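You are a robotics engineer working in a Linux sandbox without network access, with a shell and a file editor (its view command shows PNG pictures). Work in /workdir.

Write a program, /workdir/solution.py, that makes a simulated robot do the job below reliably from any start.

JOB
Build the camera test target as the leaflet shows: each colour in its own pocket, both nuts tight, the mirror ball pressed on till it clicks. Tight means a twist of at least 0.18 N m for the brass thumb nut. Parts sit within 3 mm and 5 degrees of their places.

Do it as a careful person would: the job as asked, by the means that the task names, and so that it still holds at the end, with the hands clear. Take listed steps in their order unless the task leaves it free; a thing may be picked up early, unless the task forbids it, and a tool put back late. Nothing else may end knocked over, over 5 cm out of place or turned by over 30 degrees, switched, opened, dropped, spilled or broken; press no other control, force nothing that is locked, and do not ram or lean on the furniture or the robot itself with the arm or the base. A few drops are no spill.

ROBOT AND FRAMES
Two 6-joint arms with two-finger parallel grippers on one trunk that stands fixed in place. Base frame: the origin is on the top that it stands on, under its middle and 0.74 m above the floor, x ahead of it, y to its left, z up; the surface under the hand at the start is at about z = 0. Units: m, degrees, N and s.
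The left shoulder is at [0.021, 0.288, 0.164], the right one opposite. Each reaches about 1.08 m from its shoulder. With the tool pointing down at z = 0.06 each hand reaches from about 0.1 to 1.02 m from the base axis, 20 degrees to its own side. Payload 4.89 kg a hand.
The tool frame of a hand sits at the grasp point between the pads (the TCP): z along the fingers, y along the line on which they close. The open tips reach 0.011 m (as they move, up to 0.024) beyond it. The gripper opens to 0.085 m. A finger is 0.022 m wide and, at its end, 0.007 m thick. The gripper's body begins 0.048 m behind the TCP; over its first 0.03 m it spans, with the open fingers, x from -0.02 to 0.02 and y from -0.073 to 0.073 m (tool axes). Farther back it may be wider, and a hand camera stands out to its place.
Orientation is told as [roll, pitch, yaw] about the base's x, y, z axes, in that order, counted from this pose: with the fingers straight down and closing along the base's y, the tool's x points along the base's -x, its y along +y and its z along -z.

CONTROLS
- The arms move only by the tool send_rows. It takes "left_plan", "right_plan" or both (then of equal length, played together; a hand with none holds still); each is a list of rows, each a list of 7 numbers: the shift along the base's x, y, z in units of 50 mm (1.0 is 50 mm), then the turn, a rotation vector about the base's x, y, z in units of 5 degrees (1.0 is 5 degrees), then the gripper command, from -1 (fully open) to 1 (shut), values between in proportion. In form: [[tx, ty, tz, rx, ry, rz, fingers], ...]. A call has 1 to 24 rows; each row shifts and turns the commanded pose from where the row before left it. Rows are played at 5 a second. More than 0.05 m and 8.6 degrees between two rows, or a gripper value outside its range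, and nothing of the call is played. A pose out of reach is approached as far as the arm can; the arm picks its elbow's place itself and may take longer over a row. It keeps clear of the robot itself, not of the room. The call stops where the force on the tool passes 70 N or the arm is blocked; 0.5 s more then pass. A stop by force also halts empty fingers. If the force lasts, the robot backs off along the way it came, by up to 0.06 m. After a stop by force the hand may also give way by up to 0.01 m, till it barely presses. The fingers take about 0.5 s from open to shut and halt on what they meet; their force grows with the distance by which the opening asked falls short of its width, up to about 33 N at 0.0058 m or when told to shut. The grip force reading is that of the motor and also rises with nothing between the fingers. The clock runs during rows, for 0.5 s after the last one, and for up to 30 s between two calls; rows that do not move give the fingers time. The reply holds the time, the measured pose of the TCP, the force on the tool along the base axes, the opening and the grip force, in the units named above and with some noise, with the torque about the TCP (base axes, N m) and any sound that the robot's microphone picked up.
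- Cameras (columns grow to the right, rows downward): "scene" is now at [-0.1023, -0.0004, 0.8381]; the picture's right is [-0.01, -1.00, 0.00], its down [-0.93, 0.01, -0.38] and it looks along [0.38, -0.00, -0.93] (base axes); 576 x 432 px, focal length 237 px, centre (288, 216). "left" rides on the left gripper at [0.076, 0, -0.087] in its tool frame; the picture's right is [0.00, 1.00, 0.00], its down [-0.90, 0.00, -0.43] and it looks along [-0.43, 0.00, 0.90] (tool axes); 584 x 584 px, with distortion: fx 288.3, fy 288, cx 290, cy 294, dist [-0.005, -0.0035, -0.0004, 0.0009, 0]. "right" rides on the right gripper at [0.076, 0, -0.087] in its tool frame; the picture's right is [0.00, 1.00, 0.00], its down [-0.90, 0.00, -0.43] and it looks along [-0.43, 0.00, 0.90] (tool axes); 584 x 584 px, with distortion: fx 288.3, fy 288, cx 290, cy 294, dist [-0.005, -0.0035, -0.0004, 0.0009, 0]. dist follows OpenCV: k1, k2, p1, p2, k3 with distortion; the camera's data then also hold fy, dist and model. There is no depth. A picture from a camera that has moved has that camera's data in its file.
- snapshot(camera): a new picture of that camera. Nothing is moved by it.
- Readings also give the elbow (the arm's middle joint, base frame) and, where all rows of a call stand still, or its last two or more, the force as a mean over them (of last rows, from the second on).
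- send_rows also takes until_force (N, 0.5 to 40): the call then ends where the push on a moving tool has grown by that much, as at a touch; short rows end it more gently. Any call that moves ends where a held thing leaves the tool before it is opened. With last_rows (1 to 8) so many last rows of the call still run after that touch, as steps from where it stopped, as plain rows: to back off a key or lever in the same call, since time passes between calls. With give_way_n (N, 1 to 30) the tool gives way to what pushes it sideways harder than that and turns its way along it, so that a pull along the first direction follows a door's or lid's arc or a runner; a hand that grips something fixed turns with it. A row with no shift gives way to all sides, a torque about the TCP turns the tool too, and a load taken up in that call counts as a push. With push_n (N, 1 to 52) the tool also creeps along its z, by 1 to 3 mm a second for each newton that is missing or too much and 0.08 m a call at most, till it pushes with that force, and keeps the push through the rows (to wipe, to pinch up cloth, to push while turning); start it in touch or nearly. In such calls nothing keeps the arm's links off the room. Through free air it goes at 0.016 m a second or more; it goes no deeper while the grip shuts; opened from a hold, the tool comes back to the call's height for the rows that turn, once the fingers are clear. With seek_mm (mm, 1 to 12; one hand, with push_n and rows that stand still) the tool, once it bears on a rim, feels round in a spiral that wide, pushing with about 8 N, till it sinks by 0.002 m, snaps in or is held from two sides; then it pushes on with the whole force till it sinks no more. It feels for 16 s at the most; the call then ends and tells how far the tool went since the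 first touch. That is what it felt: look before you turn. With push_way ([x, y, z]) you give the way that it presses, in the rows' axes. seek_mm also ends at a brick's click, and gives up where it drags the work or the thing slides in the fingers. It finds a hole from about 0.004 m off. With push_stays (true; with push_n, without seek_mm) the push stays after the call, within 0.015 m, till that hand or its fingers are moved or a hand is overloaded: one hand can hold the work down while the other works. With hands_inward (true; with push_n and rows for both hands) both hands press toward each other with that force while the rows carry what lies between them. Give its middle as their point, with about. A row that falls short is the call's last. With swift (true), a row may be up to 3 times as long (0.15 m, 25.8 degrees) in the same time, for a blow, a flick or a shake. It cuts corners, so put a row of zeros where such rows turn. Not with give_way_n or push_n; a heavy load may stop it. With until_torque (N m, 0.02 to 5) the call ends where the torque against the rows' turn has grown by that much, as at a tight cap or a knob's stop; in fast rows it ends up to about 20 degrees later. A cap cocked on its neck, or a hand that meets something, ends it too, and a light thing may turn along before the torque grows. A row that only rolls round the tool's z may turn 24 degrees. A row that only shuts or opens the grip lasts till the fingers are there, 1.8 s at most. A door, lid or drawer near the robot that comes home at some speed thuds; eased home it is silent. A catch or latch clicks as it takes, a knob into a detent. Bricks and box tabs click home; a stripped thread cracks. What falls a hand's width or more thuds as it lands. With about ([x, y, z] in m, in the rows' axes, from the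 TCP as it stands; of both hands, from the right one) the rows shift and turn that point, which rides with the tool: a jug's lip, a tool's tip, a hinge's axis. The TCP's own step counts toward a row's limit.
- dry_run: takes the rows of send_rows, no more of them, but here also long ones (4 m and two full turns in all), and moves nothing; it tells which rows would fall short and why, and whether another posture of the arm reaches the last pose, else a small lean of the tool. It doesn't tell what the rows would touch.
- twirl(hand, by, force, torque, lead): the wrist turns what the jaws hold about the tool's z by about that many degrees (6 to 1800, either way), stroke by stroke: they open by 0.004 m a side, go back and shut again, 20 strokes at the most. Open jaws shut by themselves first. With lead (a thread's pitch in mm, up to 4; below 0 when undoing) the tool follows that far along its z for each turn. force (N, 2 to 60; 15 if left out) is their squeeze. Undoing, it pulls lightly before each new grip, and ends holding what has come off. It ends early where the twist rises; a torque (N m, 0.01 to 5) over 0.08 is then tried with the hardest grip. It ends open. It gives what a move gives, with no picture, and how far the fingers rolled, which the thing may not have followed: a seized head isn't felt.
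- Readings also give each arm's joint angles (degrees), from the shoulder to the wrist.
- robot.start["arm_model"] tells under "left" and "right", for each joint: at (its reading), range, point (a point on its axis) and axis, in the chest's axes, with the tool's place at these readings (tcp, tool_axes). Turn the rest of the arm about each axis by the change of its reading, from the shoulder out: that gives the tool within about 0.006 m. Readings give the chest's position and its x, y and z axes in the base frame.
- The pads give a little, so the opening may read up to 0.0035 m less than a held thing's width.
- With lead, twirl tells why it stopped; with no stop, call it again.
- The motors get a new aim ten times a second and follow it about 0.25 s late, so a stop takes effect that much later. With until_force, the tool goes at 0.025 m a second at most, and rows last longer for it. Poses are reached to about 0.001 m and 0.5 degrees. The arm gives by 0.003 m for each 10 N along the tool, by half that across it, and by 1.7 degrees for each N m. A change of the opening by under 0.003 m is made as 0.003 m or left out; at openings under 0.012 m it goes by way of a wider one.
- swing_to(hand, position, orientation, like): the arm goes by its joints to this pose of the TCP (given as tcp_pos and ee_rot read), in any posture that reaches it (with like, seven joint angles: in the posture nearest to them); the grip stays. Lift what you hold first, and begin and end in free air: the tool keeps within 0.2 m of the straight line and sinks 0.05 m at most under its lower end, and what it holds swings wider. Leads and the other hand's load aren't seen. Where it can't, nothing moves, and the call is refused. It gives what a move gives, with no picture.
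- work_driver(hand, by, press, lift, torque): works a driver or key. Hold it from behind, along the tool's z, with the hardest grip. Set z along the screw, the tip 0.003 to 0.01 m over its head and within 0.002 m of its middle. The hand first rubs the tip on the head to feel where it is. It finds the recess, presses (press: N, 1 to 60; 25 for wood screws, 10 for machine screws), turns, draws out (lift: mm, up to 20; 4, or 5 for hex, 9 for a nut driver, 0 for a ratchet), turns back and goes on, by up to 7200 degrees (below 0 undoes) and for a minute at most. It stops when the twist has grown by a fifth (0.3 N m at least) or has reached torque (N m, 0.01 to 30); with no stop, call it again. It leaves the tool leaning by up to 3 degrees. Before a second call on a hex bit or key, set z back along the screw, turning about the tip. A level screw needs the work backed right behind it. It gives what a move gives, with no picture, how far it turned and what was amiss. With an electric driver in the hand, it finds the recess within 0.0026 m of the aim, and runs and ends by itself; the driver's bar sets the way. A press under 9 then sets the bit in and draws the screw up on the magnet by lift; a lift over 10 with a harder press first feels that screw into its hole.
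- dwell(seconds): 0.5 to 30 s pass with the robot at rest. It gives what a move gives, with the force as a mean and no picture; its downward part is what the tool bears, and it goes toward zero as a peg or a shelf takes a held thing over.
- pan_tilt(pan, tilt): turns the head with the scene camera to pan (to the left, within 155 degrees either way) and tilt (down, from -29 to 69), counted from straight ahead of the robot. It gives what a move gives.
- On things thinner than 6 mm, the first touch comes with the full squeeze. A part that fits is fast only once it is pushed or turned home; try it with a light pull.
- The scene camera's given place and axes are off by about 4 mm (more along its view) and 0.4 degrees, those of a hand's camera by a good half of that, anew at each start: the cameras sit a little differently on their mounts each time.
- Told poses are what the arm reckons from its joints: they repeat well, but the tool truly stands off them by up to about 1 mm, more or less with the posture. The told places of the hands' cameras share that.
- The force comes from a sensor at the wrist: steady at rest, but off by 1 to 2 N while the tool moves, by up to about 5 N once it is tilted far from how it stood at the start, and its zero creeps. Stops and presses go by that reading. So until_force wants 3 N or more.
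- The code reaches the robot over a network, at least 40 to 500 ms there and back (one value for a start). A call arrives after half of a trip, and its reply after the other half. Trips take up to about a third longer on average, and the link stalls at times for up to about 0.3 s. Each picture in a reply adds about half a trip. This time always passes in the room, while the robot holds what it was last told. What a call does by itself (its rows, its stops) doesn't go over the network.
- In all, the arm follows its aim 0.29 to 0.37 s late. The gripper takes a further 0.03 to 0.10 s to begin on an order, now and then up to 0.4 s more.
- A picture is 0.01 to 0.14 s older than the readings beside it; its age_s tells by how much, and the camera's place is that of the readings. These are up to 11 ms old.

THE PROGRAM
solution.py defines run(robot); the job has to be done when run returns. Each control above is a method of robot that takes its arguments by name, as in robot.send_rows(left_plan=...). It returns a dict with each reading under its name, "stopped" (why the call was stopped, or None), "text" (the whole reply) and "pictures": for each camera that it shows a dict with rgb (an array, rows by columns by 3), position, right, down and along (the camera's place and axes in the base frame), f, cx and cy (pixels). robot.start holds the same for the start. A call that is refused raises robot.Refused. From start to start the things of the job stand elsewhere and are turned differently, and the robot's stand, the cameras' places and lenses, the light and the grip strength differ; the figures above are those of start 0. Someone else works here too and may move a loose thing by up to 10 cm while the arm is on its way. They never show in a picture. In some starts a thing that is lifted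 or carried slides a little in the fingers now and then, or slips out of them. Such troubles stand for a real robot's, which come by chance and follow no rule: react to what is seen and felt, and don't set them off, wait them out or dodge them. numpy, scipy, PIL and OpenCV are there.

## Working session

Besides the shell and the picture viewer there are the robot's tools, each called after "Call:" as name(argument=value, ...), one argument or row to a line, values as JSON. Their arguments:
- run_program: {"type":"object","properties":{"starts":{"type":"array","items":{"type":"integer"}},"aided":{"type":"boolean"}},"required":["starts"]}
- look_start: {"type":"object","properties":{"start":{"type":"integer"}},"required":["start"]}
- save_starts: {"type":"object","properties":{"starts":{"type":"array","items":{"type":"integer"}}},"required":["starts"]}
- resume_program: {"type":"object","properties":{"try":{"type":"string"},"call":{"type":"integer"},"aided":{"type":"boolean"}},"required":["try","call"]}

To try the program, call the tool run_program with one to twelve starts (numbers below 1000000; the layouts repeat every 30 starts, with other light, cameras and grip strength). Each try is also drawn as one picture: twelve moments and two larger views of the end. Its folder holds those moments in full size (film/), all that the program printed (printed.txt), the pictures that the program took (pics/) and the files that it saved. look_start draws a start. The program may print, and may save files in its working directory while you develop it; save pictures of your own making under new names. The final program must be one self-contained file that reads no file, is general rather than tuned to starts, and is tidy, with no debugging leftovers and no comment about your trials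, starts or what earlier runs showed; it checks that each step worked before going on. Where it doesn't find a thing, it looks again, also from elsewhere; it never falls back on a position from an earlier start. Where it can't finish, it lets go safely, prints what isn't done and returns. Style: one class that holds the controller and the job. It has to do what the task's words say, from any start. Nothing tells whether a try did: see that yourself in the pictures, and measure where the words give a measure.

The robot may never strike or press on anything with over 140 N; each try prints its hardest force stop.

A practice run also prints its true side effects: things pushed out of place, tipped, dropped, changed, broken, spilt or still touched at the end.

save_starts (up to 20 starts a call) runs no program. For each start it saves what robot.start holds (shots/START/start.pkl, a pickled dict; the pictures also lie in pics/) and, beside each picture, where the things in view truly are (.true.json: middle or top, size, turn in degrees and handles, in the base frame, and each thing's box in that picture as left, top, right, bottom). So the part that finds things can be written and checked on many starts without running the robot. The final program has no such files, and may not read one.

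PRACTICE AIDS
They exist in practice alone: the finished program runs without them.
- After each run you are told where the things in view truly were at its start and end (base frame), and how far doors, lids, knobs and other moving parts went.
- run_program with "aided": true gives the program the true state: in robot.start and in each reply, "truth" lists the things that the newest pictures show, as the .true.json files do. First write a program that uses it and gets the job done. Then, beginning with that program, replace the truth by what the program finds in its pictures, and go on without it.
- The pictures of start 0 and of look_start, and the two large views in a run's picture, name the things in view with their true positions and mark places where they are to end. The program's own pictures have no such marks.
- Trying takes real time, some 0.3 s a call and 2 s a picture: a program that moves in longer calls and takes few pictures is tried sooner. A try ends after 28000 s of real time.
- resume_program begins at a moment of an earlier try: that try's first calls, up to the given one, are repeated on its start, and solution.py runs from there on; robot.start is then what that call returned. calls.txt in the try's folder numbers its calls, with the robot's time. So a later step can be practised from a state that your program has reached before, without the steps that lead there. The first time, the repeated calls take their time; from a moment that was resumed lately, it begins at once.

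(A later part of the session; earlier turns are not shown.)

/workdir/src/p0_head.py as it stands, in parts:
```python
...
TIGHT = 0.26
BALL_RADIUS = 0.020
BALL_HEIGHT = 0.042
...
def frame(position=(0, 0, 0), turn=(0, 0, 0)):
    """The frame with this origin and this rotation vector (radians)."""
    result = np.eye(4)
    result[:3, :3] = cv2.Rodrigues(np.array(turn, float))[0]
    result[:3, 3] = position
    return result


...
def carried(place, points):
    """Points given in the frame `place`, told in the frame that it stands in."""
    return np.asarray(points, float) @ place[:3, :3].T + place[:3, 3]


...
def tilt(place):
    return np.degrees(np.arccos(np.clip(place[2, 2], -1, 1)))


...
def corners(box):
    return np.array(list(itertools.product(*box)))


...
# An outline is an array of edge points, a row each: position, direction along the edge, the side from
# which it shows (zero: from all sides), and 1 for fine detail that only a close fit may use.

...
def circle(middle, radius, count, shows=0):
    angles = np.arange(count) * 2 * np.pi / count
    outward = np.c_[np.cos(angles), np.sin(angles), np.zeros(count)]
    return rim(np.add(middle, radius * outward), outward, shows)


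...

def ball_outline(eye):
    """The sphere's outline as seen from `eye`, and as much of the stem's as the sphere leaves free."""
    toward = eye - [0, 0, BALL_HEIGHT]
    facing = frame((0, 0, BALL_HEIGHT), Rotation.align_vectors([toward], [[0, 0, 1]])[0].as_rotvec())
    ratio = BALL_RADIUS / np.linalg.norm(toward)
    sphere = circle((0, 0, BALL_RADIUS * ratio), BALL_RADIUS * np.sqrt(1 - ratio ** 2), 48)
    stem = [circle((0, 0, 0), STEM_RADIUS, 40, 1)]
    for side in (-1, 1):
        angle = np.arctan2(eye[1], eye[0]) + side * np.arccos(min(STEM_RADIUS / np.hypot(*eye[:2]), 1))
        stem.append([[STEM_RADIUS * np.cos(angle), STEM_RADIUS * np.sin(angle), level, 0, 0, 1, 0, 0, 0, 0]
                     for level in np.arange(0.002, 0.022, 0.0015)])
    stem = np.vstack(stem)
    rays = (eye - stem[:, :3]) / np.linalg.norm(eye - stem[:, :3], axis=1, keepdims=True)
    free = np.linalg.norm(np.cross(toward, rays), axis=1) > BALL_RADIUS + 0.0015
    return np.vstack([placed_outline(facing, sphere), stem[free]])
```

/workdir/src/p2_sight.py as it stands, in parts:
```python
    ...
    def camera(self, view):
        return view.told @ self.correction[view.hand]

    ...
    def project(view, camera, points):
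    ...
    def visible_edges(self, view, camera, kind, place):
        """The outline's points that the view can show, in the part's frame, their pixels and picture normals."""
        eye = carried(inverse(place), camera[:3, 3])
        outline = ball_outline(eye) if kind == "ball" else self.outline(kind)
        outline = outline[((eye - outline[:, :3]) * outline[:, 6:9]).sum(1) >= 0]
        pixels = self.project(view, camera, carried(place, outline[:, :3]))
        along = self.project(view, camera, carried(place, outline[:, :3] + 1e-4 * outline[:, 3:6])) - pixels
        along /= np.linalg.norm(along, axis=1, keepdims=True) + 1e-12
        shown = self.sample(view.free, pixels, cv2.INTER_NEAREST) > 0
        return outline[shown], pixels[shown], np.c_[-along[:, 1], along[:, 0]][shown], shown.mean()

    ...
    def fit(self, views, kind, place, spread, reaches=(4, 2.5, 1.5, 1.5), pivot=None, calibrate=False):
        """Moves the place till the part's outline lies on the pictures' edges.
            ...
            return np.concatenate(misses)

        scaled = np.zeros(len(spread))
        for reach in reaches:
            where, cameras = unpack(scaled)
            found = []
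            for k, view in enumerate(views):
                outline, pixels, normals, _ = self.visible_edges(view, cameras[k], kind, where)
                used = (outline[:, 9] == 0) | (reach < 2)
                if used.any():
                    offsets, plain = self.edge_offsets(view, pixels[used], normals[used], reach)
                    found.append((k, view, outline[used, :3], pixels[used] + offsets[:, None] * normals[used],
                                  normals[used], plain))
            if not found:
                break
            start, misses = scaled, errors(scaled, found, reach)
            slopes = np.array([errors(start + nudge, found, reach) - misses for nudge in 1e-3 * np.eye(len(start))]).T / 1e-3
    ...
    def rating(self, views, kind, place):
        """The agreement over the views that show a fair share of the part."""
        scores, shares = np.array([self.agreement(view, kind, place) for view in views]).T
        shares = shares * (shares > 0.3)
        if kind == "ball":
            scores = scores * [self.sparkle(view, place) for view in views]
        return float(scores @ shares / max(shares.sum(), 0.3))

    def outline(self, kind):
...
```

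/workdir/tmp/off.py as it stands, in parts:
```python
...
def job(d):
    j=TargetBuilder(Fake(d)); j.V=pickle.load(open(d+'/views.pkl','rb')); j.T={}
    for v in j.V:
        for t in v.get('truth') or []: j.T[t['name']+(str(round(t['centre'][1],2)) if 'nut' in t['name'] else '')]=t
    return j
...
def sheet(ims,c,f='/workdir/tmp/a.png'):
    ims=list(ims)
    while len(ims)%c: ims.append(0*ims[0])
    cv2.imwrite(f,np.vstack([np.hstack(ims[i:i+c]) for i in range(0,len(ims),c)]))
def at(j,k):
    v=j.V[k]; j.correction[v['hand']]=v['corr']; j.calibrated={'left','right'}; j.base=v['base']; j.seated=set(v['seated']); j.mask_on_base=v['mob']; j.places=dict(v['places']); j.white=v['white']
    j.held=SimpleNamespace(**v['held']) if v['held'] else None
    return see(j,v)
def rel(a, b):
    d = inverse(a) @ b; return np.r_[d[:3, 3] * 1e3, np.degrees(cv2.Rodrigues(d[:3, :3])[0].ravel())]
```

View /workdir/tmp/a.png

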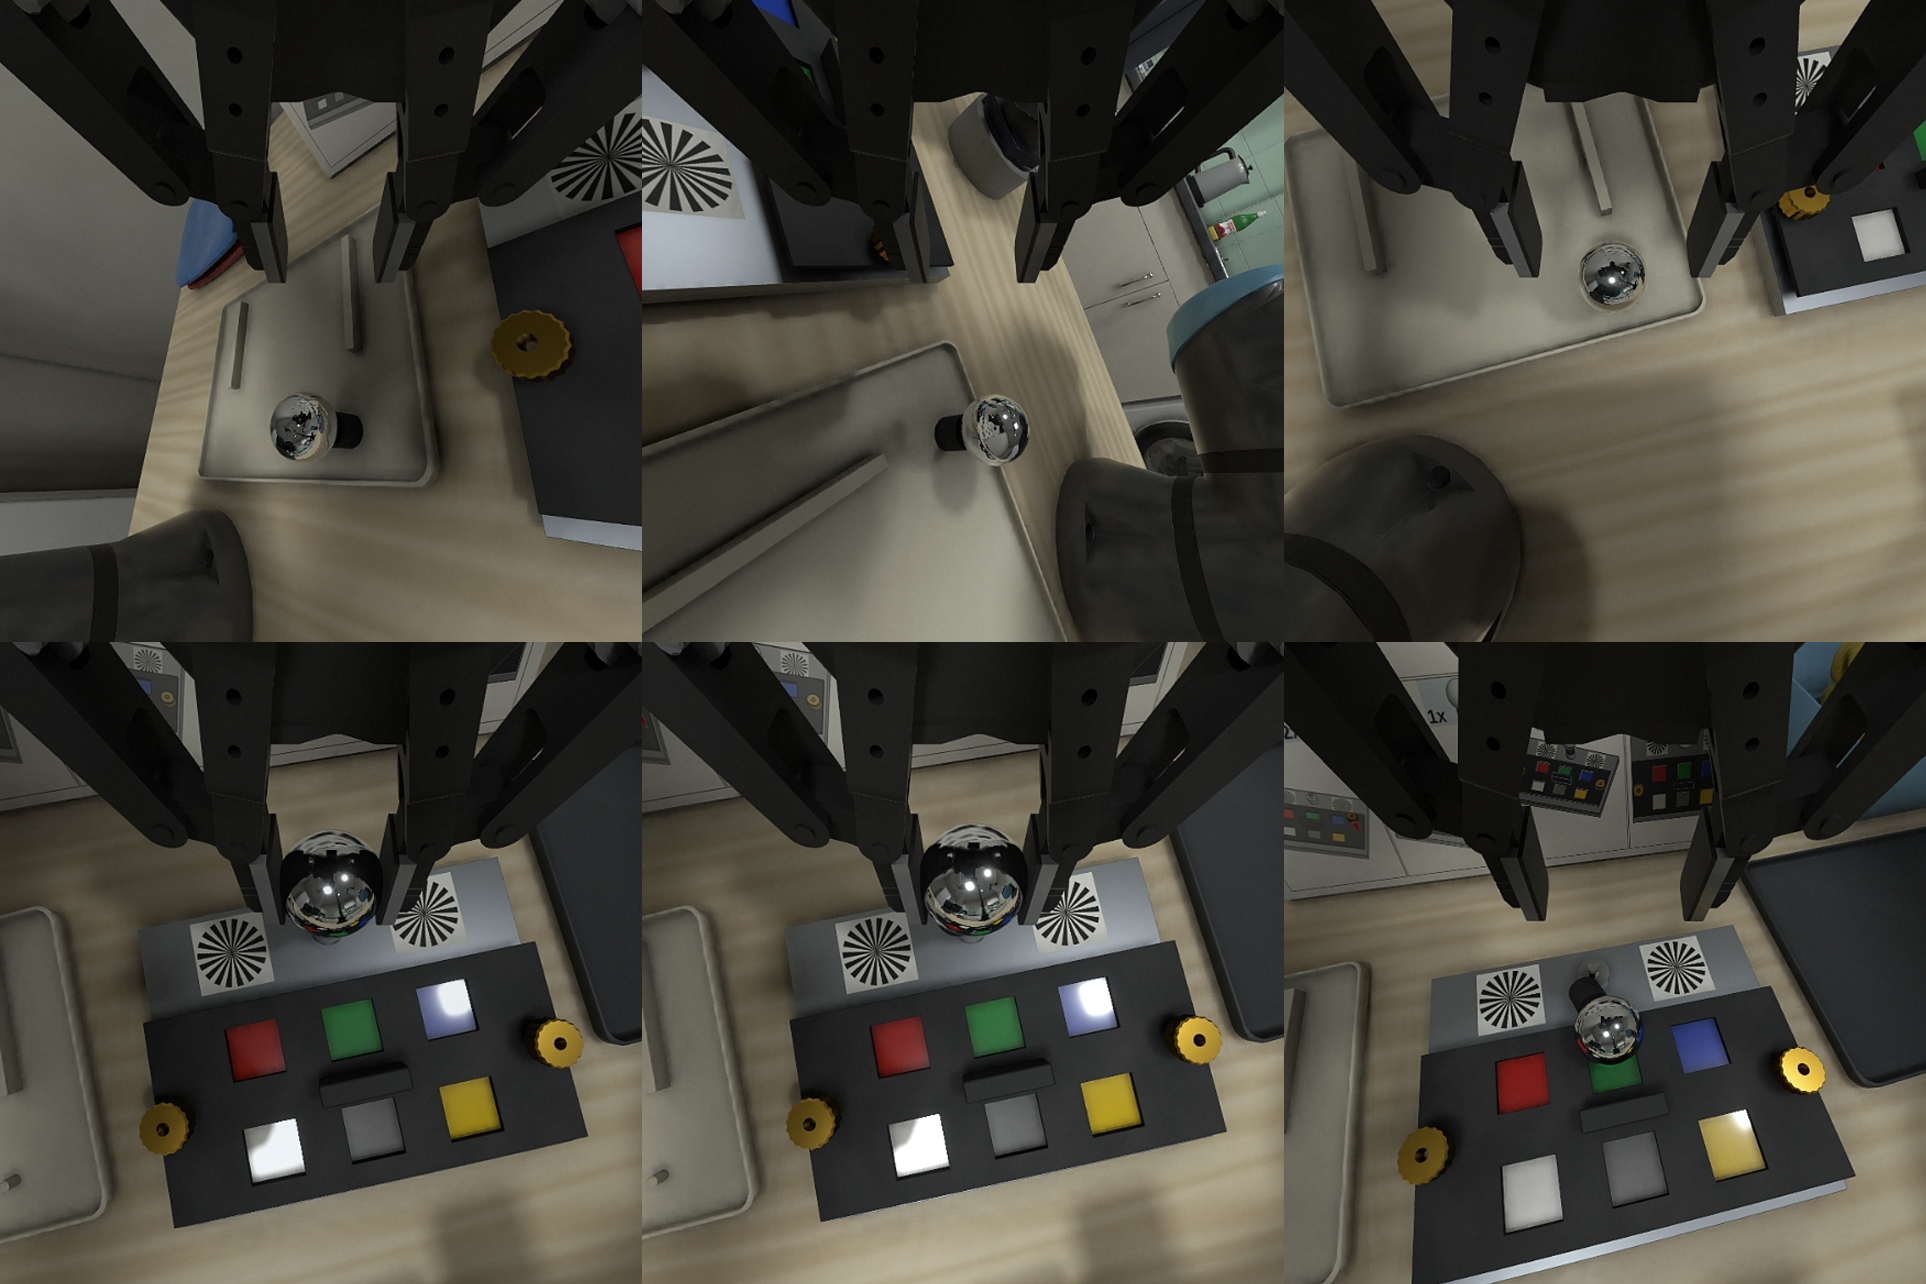

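```bash
cd /workdir && cat > tmp/t1.py <<'E'
exec(open('/workdir/tmp/off.py').read())
j=job('runs/015_start0'); ims=[]
for k in (26,31,35,43,83,87):
    v=at(j,k); p=v.tool@j.held.place
    v.free[:]=1
    c=j.project(v,j.camera(v),carried(p,(0,0,.009))).astype(int)
    im=cv2.imread(f'runs/015_start0/v{k:02d}.png'); im=((im/255)**.6*255).astype(np.uint8)
    sc=4; im=cv2.resize(im,None,fx=sc,fy=sc,interpolation=cv2.INTER_CUBIC)
    for q in j.project(v,j.camera(v),carried(p,corners([(-.018,.018),(-.018,.018),(0,.018)]))): cv2.circle(im,tuple(np.round((q+.5)*sc-.5).astype(int)),2,(255,0,255),-1)
    ims.append(im[(c[1]-70)*sc:(c[1]+70)*sc,(c[0]-70)*sc:(c[0]+70)*sc][::-1,::-1])
sheet(ims,3)
E
python3 tmp/t1.py
```

```text
(no output)
```

View /workdir/tmp/a.png

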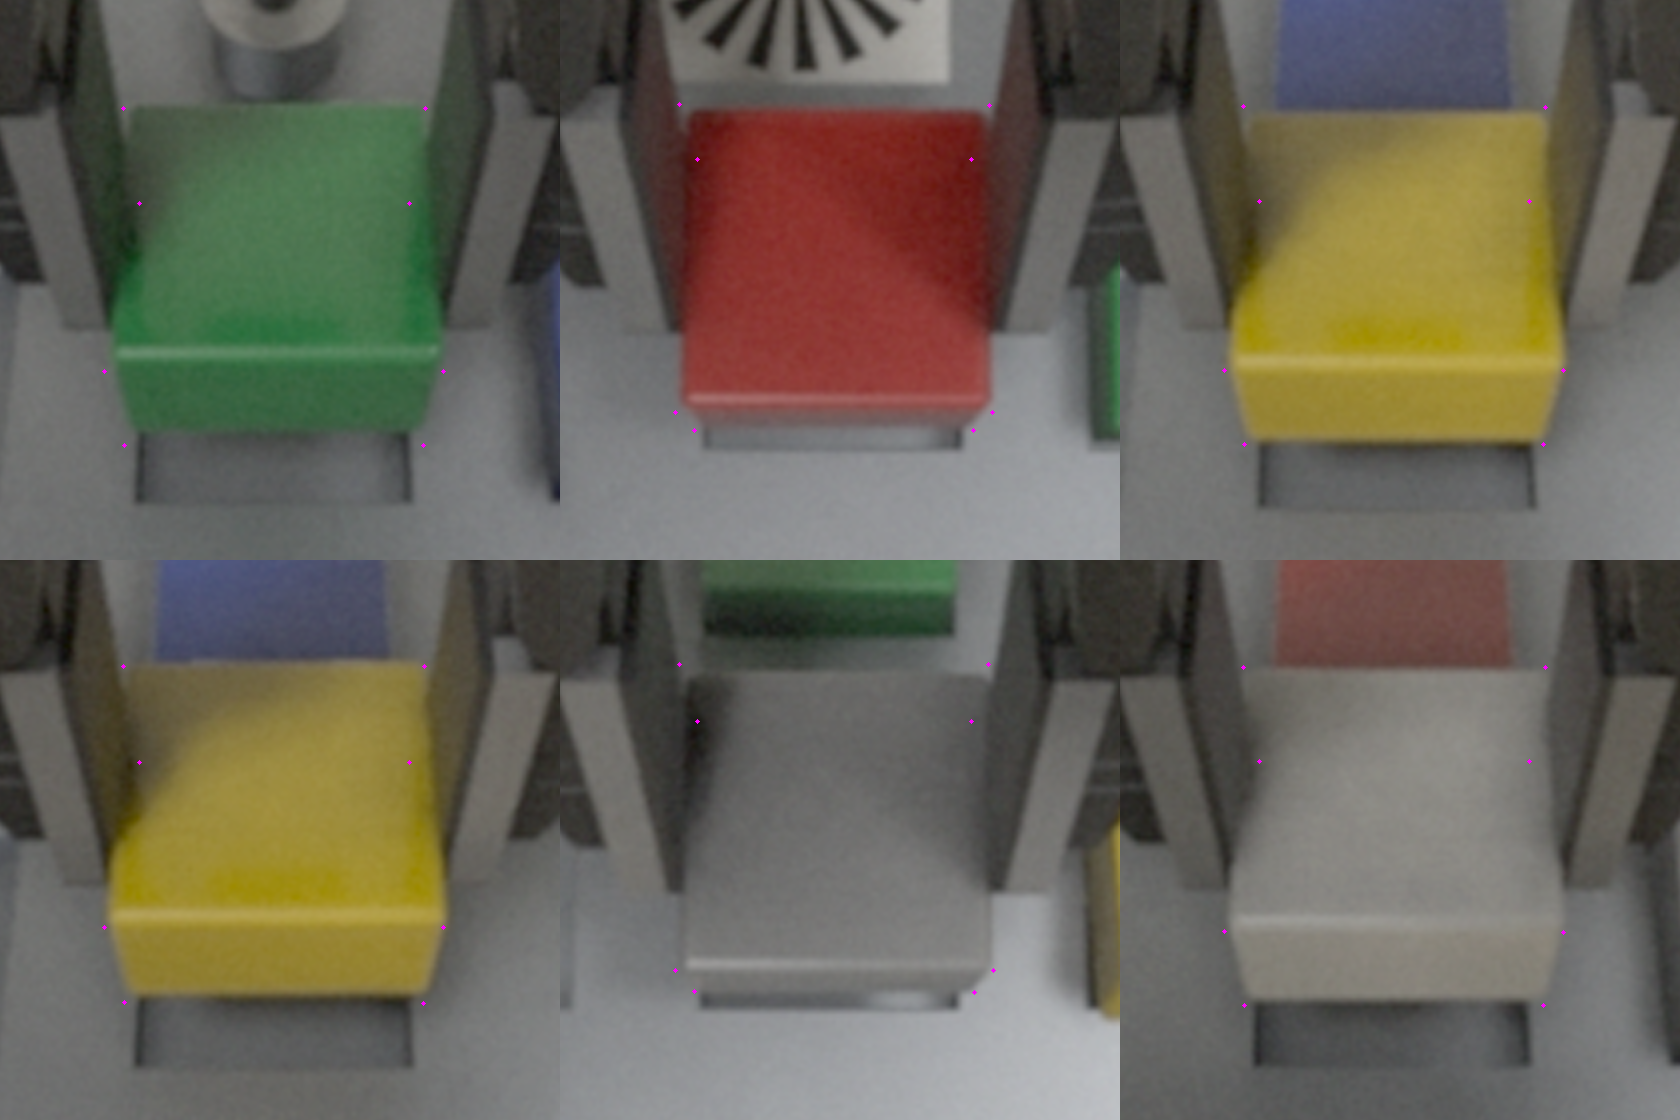

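```bash
cd /workdir && python3 - <<'E'
import re
p='src/p0_head.py'; s=open(p).read()
s=s.replace('''def ball_outline(eye):''','''def block_outline(eye):
    """The block's rounded edges as seen from `eye`; of those between two faces in view only the top ones."""
    middle, half = np.array([0, 0, 0.009]), np.array([0.018, 0.018, 0.009]) - BLOCK_ROUNDING
    edges = []
    for along, signs in itertools.product(np.eye(3), itertools.product((-1, 1), repeat=2)):
        faces = np.eye(3)[along == 0] * np.array(signs)[:, None]
        axis = middle + half * faces.sum(0)
        seen = faces @ (eye - axis)
        crease = seen.min() > 0
        if seen.max() > 0 and not (crease and along[2]):
            outward = faces.sum(0) if crease else np.abs(seen[::-1]) @ faces
            steps = np.arange(-half @ along + 0.0015, half @ along, 0.003)[:, None]
            points = axis + BLOCK_ROUNDING * outward / np.linalg.norm(outward) + steps * along
            edges.append(np.c_[points, np.tile([*along, 0, 0, 0, 2 * crease], (len(points), 1))])
    return np.vstack(edges)


def ball_outline(eye):''')
s=s.replace("BALL_RADIUS = 0.020","BLOCK_ROUNDING = 0.0015\nBALL_RADIUS = 0.020")
s=s.replace("# which it shows (zero: from all sides), and 1 for fine detail that only a close fit may use.","# which it shows (zero: from all sides), and its grade: 0 plain, 1 fine detail for a close fit only, 2 too soft for a fit.")
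open(p,'w').write(s)
p='src/p2_sight.py'; s=open(p).read()
s=s.replace('''outline = ball_outline(eye) if kind == "ball" else self.outline(kind)''','''outline = {"ball": ball_outline, "block": block_outline}[kind](eye) if kind in ("ball", "block") else self.outline(kind)''')
s=s.replace("used = (outline[:, 9] == 0) | (reach < 2)","used = outline[:, 9] <= (reach < 2)")
open(p,'w').write(s)
E
cat > tmp/t2.py <<'E'
exec(open('/workdir/tmp/off.py').read())
j=job('runs/015_start0')
ks=[k for k,v in enumerate(j.V) if v['held'] and v['held']['kind']=='block']
for R in (0.001,0.0015,0.002,0.0025):
  BLOCK_ROUNDING=R; out=[]
  for k in ks:
    v=at(j,k); was=v.tool@j.held.place; v.free[6:-6,6:-6]=1
    pivot=v.tool@frame(carried(j.held.place,(0,0,.015)))
    p=j.fit([v],'block',was,(.004,.0008,.004,.005,.05,.005),(8,5,3,2,1.5,1.5),pivot)
    t=[t for t in j.V[k]['truth'] if t['name']==j.held.name][0]
    c=carried(p,(0,0,.009)); d=(c-t['centre'])*1e3; dl=p[:3,:3].T@d
    out.append(np.r_[k,rel(was,p),dl,tilt(p),t['tilt'],j.rating([v],'block',p)])
  out=np.array(out); print(R,out[:,7:10].mean(0),out[:,7:10].std(0))
  if R==0.0015: print(out)
E
python3 tmp/t2.py
```

```text
0.001 [ 1.35 -0.35 -0.98] [0.47 0.33 0.48]
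0.0015 [ 0.88 -0.37 -0.24] [0.51 0.35 0.51]
[[18.    0.64 -0.17 -4.85 -0.02 -0.96  0.04  0.5   0.41 -0.74  1.12  2.    0.54]
 [26.    1.87 -0.29 -0.65  0.01 -0.43  0.    1.5  -0.65 -0.62  0.3   1.    0.67]
 [27.   -1.57 -0.29  2.68 -0.01 -0.09  0.04  1.97 -0.27 -1.27  0.25  1.    0.68]
 [31.    0.37 -0.23 -1.25  0.    1.    0.01  1.29 -0.67  0.1   0.9   1.    0.7 ]
 [35.    0.29 -0.21 -0.3   0.   -0.71  0.03  0.94 -0.39 -0.34  0.79  1.    0.81]
 [43.    0.06 -0.25  1.73 -0.04 -1.84  0.1   0.08  0.14  0.24  1.78  0.    0.77]
 [49.    1.08 -0.15 -0.39 -0.01 -1.42  0.03  0.75 -0.46  0.69  1.62  1.    0.8 ]
 [55.    1.91 -0.19  2.98 -0.01 -0.99  0.05  0.4  -0.71 -0.13  0.83  1.    0.81]
 [56.   -1.76 -0.21  2.79 -0.01 -0.56  0.05  1.03 -0.77  0.16  0.44  2.    0.79]
 [62.   -0.32 -0.18  1.87 -0.01 -0.53  0.05  0.3  -0.12 -0.35  0.63  1.    0.81]
 [70.    0.91 -0.23  0.12 -0.01 -1.23  0.04  0.59 -0.23  0.28  1.37  1.    0.78]
 [76.    0.2  -0.25  1.55 -0.02 -1.14  0.06  0.53 -0.1  -0.57  0.95  1.    0.79]
 [83.   -0.06 -0.39 -1.05  0.    0.57  0.    1.42 -0.9  -0.79  0.9   0.    0.52]
 [87.    0.31 -0.2   0.25  0.01 -1.26  0.02  1.06 -0.42 -0.06  1.37  1.    0.75]]
0.002 [ 0.41 -0.36  0.55] [0.58 0.38 0.52]
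0.0025 [-0.02 -0.35  1.33] [0.65 0.37 0.57]
```

```bash
cd /workdir && sed -i 's/BLOCK_ROUNDING = 0.0015/BLOCK_ROUNDING = 0.0017/' src/p0_head.py && cat > tmp/t3.py <<'E'
exec(open('/workdir/tmp/off.py').read())
j=job('runs/015_start0'); ims=[]
for k in (97,98,99,100,101,102,103,104,105,108,111,113):
    v=at(j,k)
    ts=[t for t in j.V[k]['truth'] if 'nut' in t['name']]
    for t in ts[:1] if k not in (101,102,103) else ts[-1:]:
        p=frame(t['centre'][:2]+[t['foot_top_z'][0]])
        c=j.project(v,j.camera(v),carried(p,(0,0,.009))).astype(int); c=np.clip(c,45,584-45)
        im=cv2.imread(f'runs/015_start0/v{k:02d}.png'); im=((im/255)**.6*255).astype(np.uint8)
        sc=4; im=cv2.resize(im,None,fx=sc,fy=sc,interpolation=cv2.INTER_CUBIC)
        for q in j.visible_edges(v,j.camera(v),'nut',p)[1]: cv2.circle(im,tuple(np.round((q+.5)*sc-.5).astype(int)),1,(255,0,255),-1)
        ims.append(im[(c[1]-45)*sc:(c[1]+45)*sc,(c[0]-45)*sc:(c[0]+45)*sc][::-1,::-1]); print(k,t)
sheet(ims,4)
E
python3 tmp/t3.py
```

```text
97 {'name': 'brass thumb nut', 'centre': [0.196, 0.39, 0.012], 'size': [0.026, 0.026, 0.016], 'yaw': -90.0, 'tilt': 0, 'foot_top_z': [0.004, 0.02]}
98 {'name': 'brass thumb nut', 'centre': [0.196, 0.39, 0.012], 'size': [0.026, 0.026, 0.016], 'yaw': -90.0, 'tilt': 0, 'foot_top_z': [0.004, 0.02]}
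99 {'name': 'brass thumb nut', 'centre': [0.211, 0.123, 0.069], 'size': [0.026, 0.026, 0.016], 'yaw': -82.0, 'tilt': 4, 'foot_top_z': [0.059, 0.078]}
100 {'name': 'brass thumb nut', 'centre': [0.212, 0.124, 0.046], 'size': [0.026, 0.026, 0.016], 'yaw': -73.0, 'tilt': 0, 'foot_top_z': [0.038, 0.054]}
101 {'name': 'brass thumb nut', 'centre': [0.196, 0.32, 0.012], 'size': [0.026, 0.026, 0.016], 'yaw': -90.0, 'tilt': 0, 'foot_top_z': [0.004, 0.02]}
102 {'name': 'brass thumb nut', 'centre': [0.196, 0.32, 0.012], 'size': [0.026, 0.026, 0.016], 'yaw': -90.0, 'tilt': 0, 'foot_top_z': [0.004, 0.02]}
103 {'name': 'brass thumb nut', 'centre': [0.201, -0.085, 0.069], 'size': [0.026, 0.026, 0.016], 'yaw': -37.0, 'tilt': 3, 'foot_top_z': [0.06, 0.078]}
104 {'name': 'brass thumb nut', 'centre': [0.211, 0.123, 0.04], 'size': [0.026, 0.026, 0.016], 'yaw': 75.0, 'tilt': 0, 'foot_top_z': [0.032, 0.048]}
105 {'name': 'brass thumb nut', 'centre': [0.211, 0.122, 0.04], 'size': [0.026, 0.026, 0.016], 'yaw': 75.0, 'tilt': 0, 'foot_top_z': [0.032, 0.048]}
108 {'name': 'brass thumb nut', 'centre': [0.21, 0.123, 0.04], 'size': [0.026, 0.026, 0.016], 'yaw': 171.0, 'tilt': 0, 'foot_top_z': [0.032, 0.048]}
111 {'name': 'brass thumb nut', 'centre': [0.21, 0.123, 0.04], 'size': [0.026, 0.026, 0.016], 'yaw': 171.0, 'tilt': 0, 'foot_top_z': [0.032, 0.048]}
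113 {'name': 'brass thumb nut', 'centre': [0.21, 0.123, 0.04], 'size': [0.026, 0.026, 0.016], 'yaw': 171.0, 'tilt': 0, 'foot_top_z': [0.032, 0.048]}
```

View /workdir/tmp/a.png

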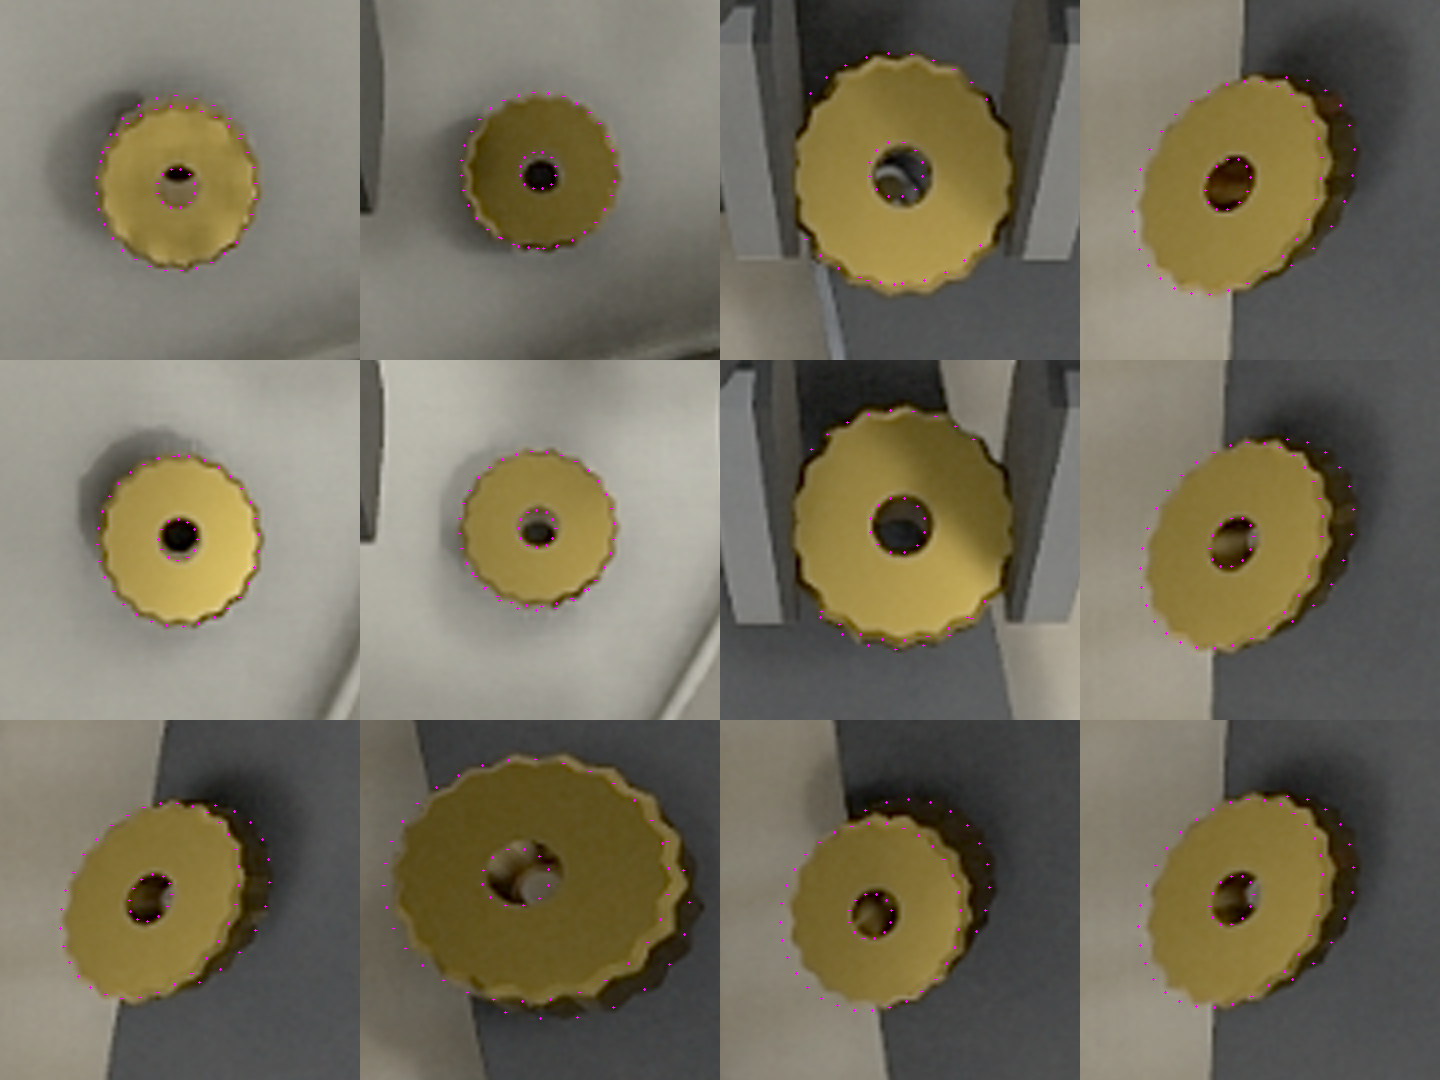

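```bash
cd /workdir && tail -45 runs/010_start0/printed.txt | cut -c1-230; tail -40 runs/010_start0/solution.py | cut -c1-200
```

```text
twirl t 267.7 [0.2121, 0.1246, 0.0657] [0.4, 0.4, 170.2] F [-0.1, 0.0, 0.1] T [0.0, -0.03, -0.01] gap 0.0388 0.0 ['fingers rolled: 910.0', 'strokes: 6']
[38.9, -10.5, 0.0, 145.1, 135.2, 89.9, -150.9]
   truth [('target base', [0.23, 0.019, 0.02], -93.0, 0, [0.0, 0.041]), ('brass thumb nut', [0.196, 0.401, 0.012], -91.0, 0, [0.004, 0.02]), ('brass thumb nut', [0.212, 0.124, 0.042], 82.0, 0, [0.034, 0.05])]
['stopped', 'text', 'time_s', 'chest position', 'chest axes', 'head pan, tilt', 'fingers rolled', 'strokes', 'truth', 'pictures']
twirl t 329.2 [0.2109, 0.1248, 0.0634] [-0.2, 0.2, 170.5] F [0.5, 0.4, 0.1] T [-0.06, 0.07, 0.0] gap 0.0388 0.0 ['fingers rolled: 900.0', 'strokes: 6']
[39.3, -10.0, 0.0, 145.0, 135.1, 90.3, -150.2]
   truth [('target base', [0.229, 0.02, 0.02], -93.0, 0, [0.0, 0.041]), ('brass thumb nut', [0.196, 0.401, 0.012], -91.0, 0, [0.004, 0.02]), ('brass thumb nut', [0.211, 0.125, 0.04], -97.0, 0, [0.032, 0.048])]
['stopped', 'text', 'time_s', 'chest position', 'chest axes', 'head pan, tilt', 'fingers rolled', 'strokes', 'truth', 'pictures']
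twirl t 365.7 [0.2109, 0.1246, 0.0625] [0.2, 0.3, -53.1] F [0.1, 0.1, 0.6] T [-0.03, 0.01, 0.0] gap 0.0392 0.0 ['fingers rolled: 239.0', 'strokes: 4', 'stopped: the twist at the wrist rose to the torque asked for']
[39.3, -9.7, 0.0, 144.9, 134.9, 90.3, -13.7]
   truth [('target base', [0.229, 0.02, 0.02], -93.0, 0, [0.0, 0.041]), ('brass thumb nut', [0.196, 0.401, 0.012], -91.0, 0, [0.004, 0.02]), ('brass thumb nut', [0.211, 0.125, 0.039], 14.0, 0, [0.031, 0.047])]
['stopped', 'text', 'time_s', 'chest position', 'chest axes', 'head pan, tilt', 'fingers rolled', 'strokes', 'truth', 'pictures']
down t 378.5 [0.1956, 0.2553, 0.0574] [0.1, 24.9, 0.3] F [1.4, 0.5, 2.0] T [-0.08, 0.06, 0.03] gap 0.0605 0.1 []
grip t 380.0 [0.1956, 0.2554, 0.0575] [0.1, 24.8, 0.3] F [1.3, 1.1, 2.5] T [-0.11, 0.07, 0.04] gap 0.0388 33.2 []
   truth [('mirror ball', [0.19, 0.255, 0.035], -91.0, 0, [0.004, 0.066])]
lift t 381.5 [0.1953, 0.2555, 0.1171] [0.1, 24.8, 0.3] F [1.3, 0.2, 0.3] T [-0.05, 0.12, 0.01] gap 0.0388 32.9 []
   truth [('mirror ball', [0.19, 0.255, 0.095], -91.0, 0, [0.064, 0.126])]
   truth [('mirror ball', [0.295, 0.015, 0.076], -91.0, 0, [0.044, 0.107])]
foot 37 <-> [0.30095061 0.01421853 0.08987569]
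touch t 387.3 [0.3014, 0.0145, 0.0903] [0.1, 24.7, 0.3] F [1.4, 1.2, 1.9] T [-0.17, 0.02, 0.08] gap 0.0388 33.0 ['stopped in row 1 (left hand): TOUCH; ']
   truth [('mirror ball', [0.295, 0.014, 0.068], -91.0, 1, [0.037, 0.099])]
push t 389.0 [0.3012, 0.0145, 0.0903] [0.2, 24.9, 0.3] F [0.5, 1.2, 4.3] T [-0.12, 0.07, 0.07] gap 0.0388 32.9 []
push t 390.5 [0.3014, 0.0144, 0.0902] [0.2, 25.0, 0.4] F [-0.4, 1.9, 10.5] T [-0.08, 0.15, 0.07] gap 0.0388 32.5 []
push t 391.9 [0.3016, 0.0143, 0.0902] [0.3, 25.1, 0.4] F [-0.6, 2.2, 13.5] T [-0.07, 0.2, 0.08] gap 0.0388 32.4 []
push t 393.4 [0.3023, 0.014, 0.0901] [0.3, 25.1, 0.4] F [0.0, 2.4, 18.8] T [0.01, 0.19, 0.05] gap 0.0388 33.2 []
push t 394.8 [0.3028, 0.0142, 0.09] [0.1, 25.0, 0.3] F [0.9, 0.9, 21.1] T [-0.07, 0.17, 0.06] gap 0.0388 33.3 []
push t 396.3 [0.3029, 0.0125, 0.089] [-0.2, 24.9, 0.2] F [2.1, -1.7, 21.3] T [-0.16, 0.24, 0.08] gap 0.0388 32.5 []
push t 397.7 [0.3011, 0.0142, 0.0818] [0.0, 24.8, 0.2] F [1.3, 0.2, 8.1] T [-0.11, 0.08, 0.03] gap 0.0388 32.3 []
push t 399.1 [0.3012, 0.0142, 0.0812] [0.0, 24.9, 0.3] F [0.8, 0.7, 9.9] T [-0.1, 0.1, 0.02] gap 0.0388 32.6 []
push t 400.6 [0.3012, 0.0146, 0.0805] [-0.1, 25.0, 0.2] F [-0.8, 4.0, 13.7] T [-0.23, 0.11, 0.05] gap 0.0388 32.5 ['heard: snap']
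push t 402.0 [0.3012, 0.0146, 0.0805] [-0.1, 25.0, 0.2] F [-1.5, 3.3, 18.3] T [-0.18, 0.12, 0.03] gap 0.0388 32.5 []
push t 403.4 [0.3012, 0.0147, 0.0804] [-0.2, 25.0, 0.1] F [-2.3, 4.0, 21.6] T [-0.21, 0.12, 0.03] gap 0.0388 32.9 []
push t 404.9 [0.3009, 0.0156, 0.0798] [0.1, 25.2, 0.3] F [-3.5, 6.8, 26.3] T [-0.05, 0.15, 0.06] gap 0.0388 32.7 []
   truth [('target base', [0.229, 0.02, 0.02], -93.0, 0, [0.0, 0.041]), ('mirror ball', [0.295, 0.016, 0.059], -91.0, 1, [0.028, 0.091])]
open t 407.2 [0.3006, 0.0161, 0.0796] [0.0, 25.1, 0.2] F [0.7, 0.6, 1.5] T [-0.09, 0.0, 0.04] gap 0.0605 0.0 []
   truth [('mirror ball', [0.295, 0.016, 0.059], -91.0, 0, [0.028, 0.09])]
    t=h.r.snapshot(camera=hand).get('truth') or []
    print('   truth',[(x['name'],x['centre'],x['yaw'],x['tilt'],x['foot_top_z']) for x in t if any(n in x['name'] for n in names)])
class H2(H):
    def __init__(s,robot):
        super().__init__(robot); s.cmd={a:H.pose(s,a) for a in('left','right')}
    def pose(s,h): return s.cmd[h]
    def sync(s,h): s.cmd[h]=H.pose(s,h)
    def move(s,h,p=None,R=None,**kw):
        p0,R0_=s.cmd[h]; p=p0 if p is None else np.array(p,float); R=R0_ if R is None else R
        r=super().move(h,p,R,**kw)
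        if r['stopped'] or 'out of reach' in r['text']:
            d=p-p0; t=np.clip((H.pose(s,h)[0]-p0)@d/max(d@d,1e-12),0,1); p=p0+t*d
        s.cmd[h]=(p,R); return r
    def err(s,h):
        p,R=H.pose(s,h); return ((p-s.cmd[h][0])*1e3).round(1).tolist(),Rot.from_matrix(R@s.cmd[h][1].T).as_rotvec(degrees=True).round(1).tolist()
def run(robot):
    h=H2(robot); by=np.degrees(-1.63131); a='left'; h.g['right']=0
    for i in range(3):
        r=h.call('twirl',hand=a,by=1800,force=15,torque=0.25,lead=1.0); st(h,a,'twirl'); print(h.last['left_joint angles']); tr(h,a,'nut','base')
        print([k for k in r if not k.startswith(('left','right'))])
        if 'tight' in r['text'] or 'twist' in r['text']: break
    h.sync(a); h.g[a]=G(.036)
    p,R=h.cmd[a]
    h.move(a,p+[0,0,.08]); 
    h.move(a,None,ori(0,0,-90)); h.move(a,None,ori(0,0,0)); h.snap(a,'tight')
    R=ori(0,25,0); c=np.array([.191,.255,.046]); tip=c-R[:,2]*0.012
    h.move(a,tip+[0,0,.08],R,g=G(.06)); h.snap(a,'ball_over')
    h.move(a,tip,R,until_force=4); st(h,a,'down')
    h.move(a,g=1); st(h,a,'grip'); tr(h,a,'ball')
    h.move(a,tip+[0,0,.06],R); h.snap(a,'ball_held'); st(h,a,'lift'); tr(h,a,'ball')
    off=tip-c+[0,0,.042]
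    h.move(a,PL(0,.066,.065)+off,R)
    h.move(a,PL(0,.066,.045)+off,R,still=1); h.snap(a,'ball_hover'); tr(h,a,'ball'); print('foot 37 <->',PL(0,.066,.037)+off)
    h.move(a,PL(0,.066,.025)+off,R,until_force=4); st(h,a,'touch'); tr(h,a,'ball')
    for i in range(12):
        r=h.move(a,h.cmd[a][0]-[0,0,.0015],R,still=2); st(h,a,'push')
        if 'click' in r['text'] or h.last['left_contact_force'][2]>35: break
    tr(h,a,'ball','base')
    h.move(a,g=G(.06)); st(h,a,'open')
    h.move(a,h.cmd[a][0]+[0,0,.08],R); h.snap(a,'ball_on'); tr(h,a,'ball')
```

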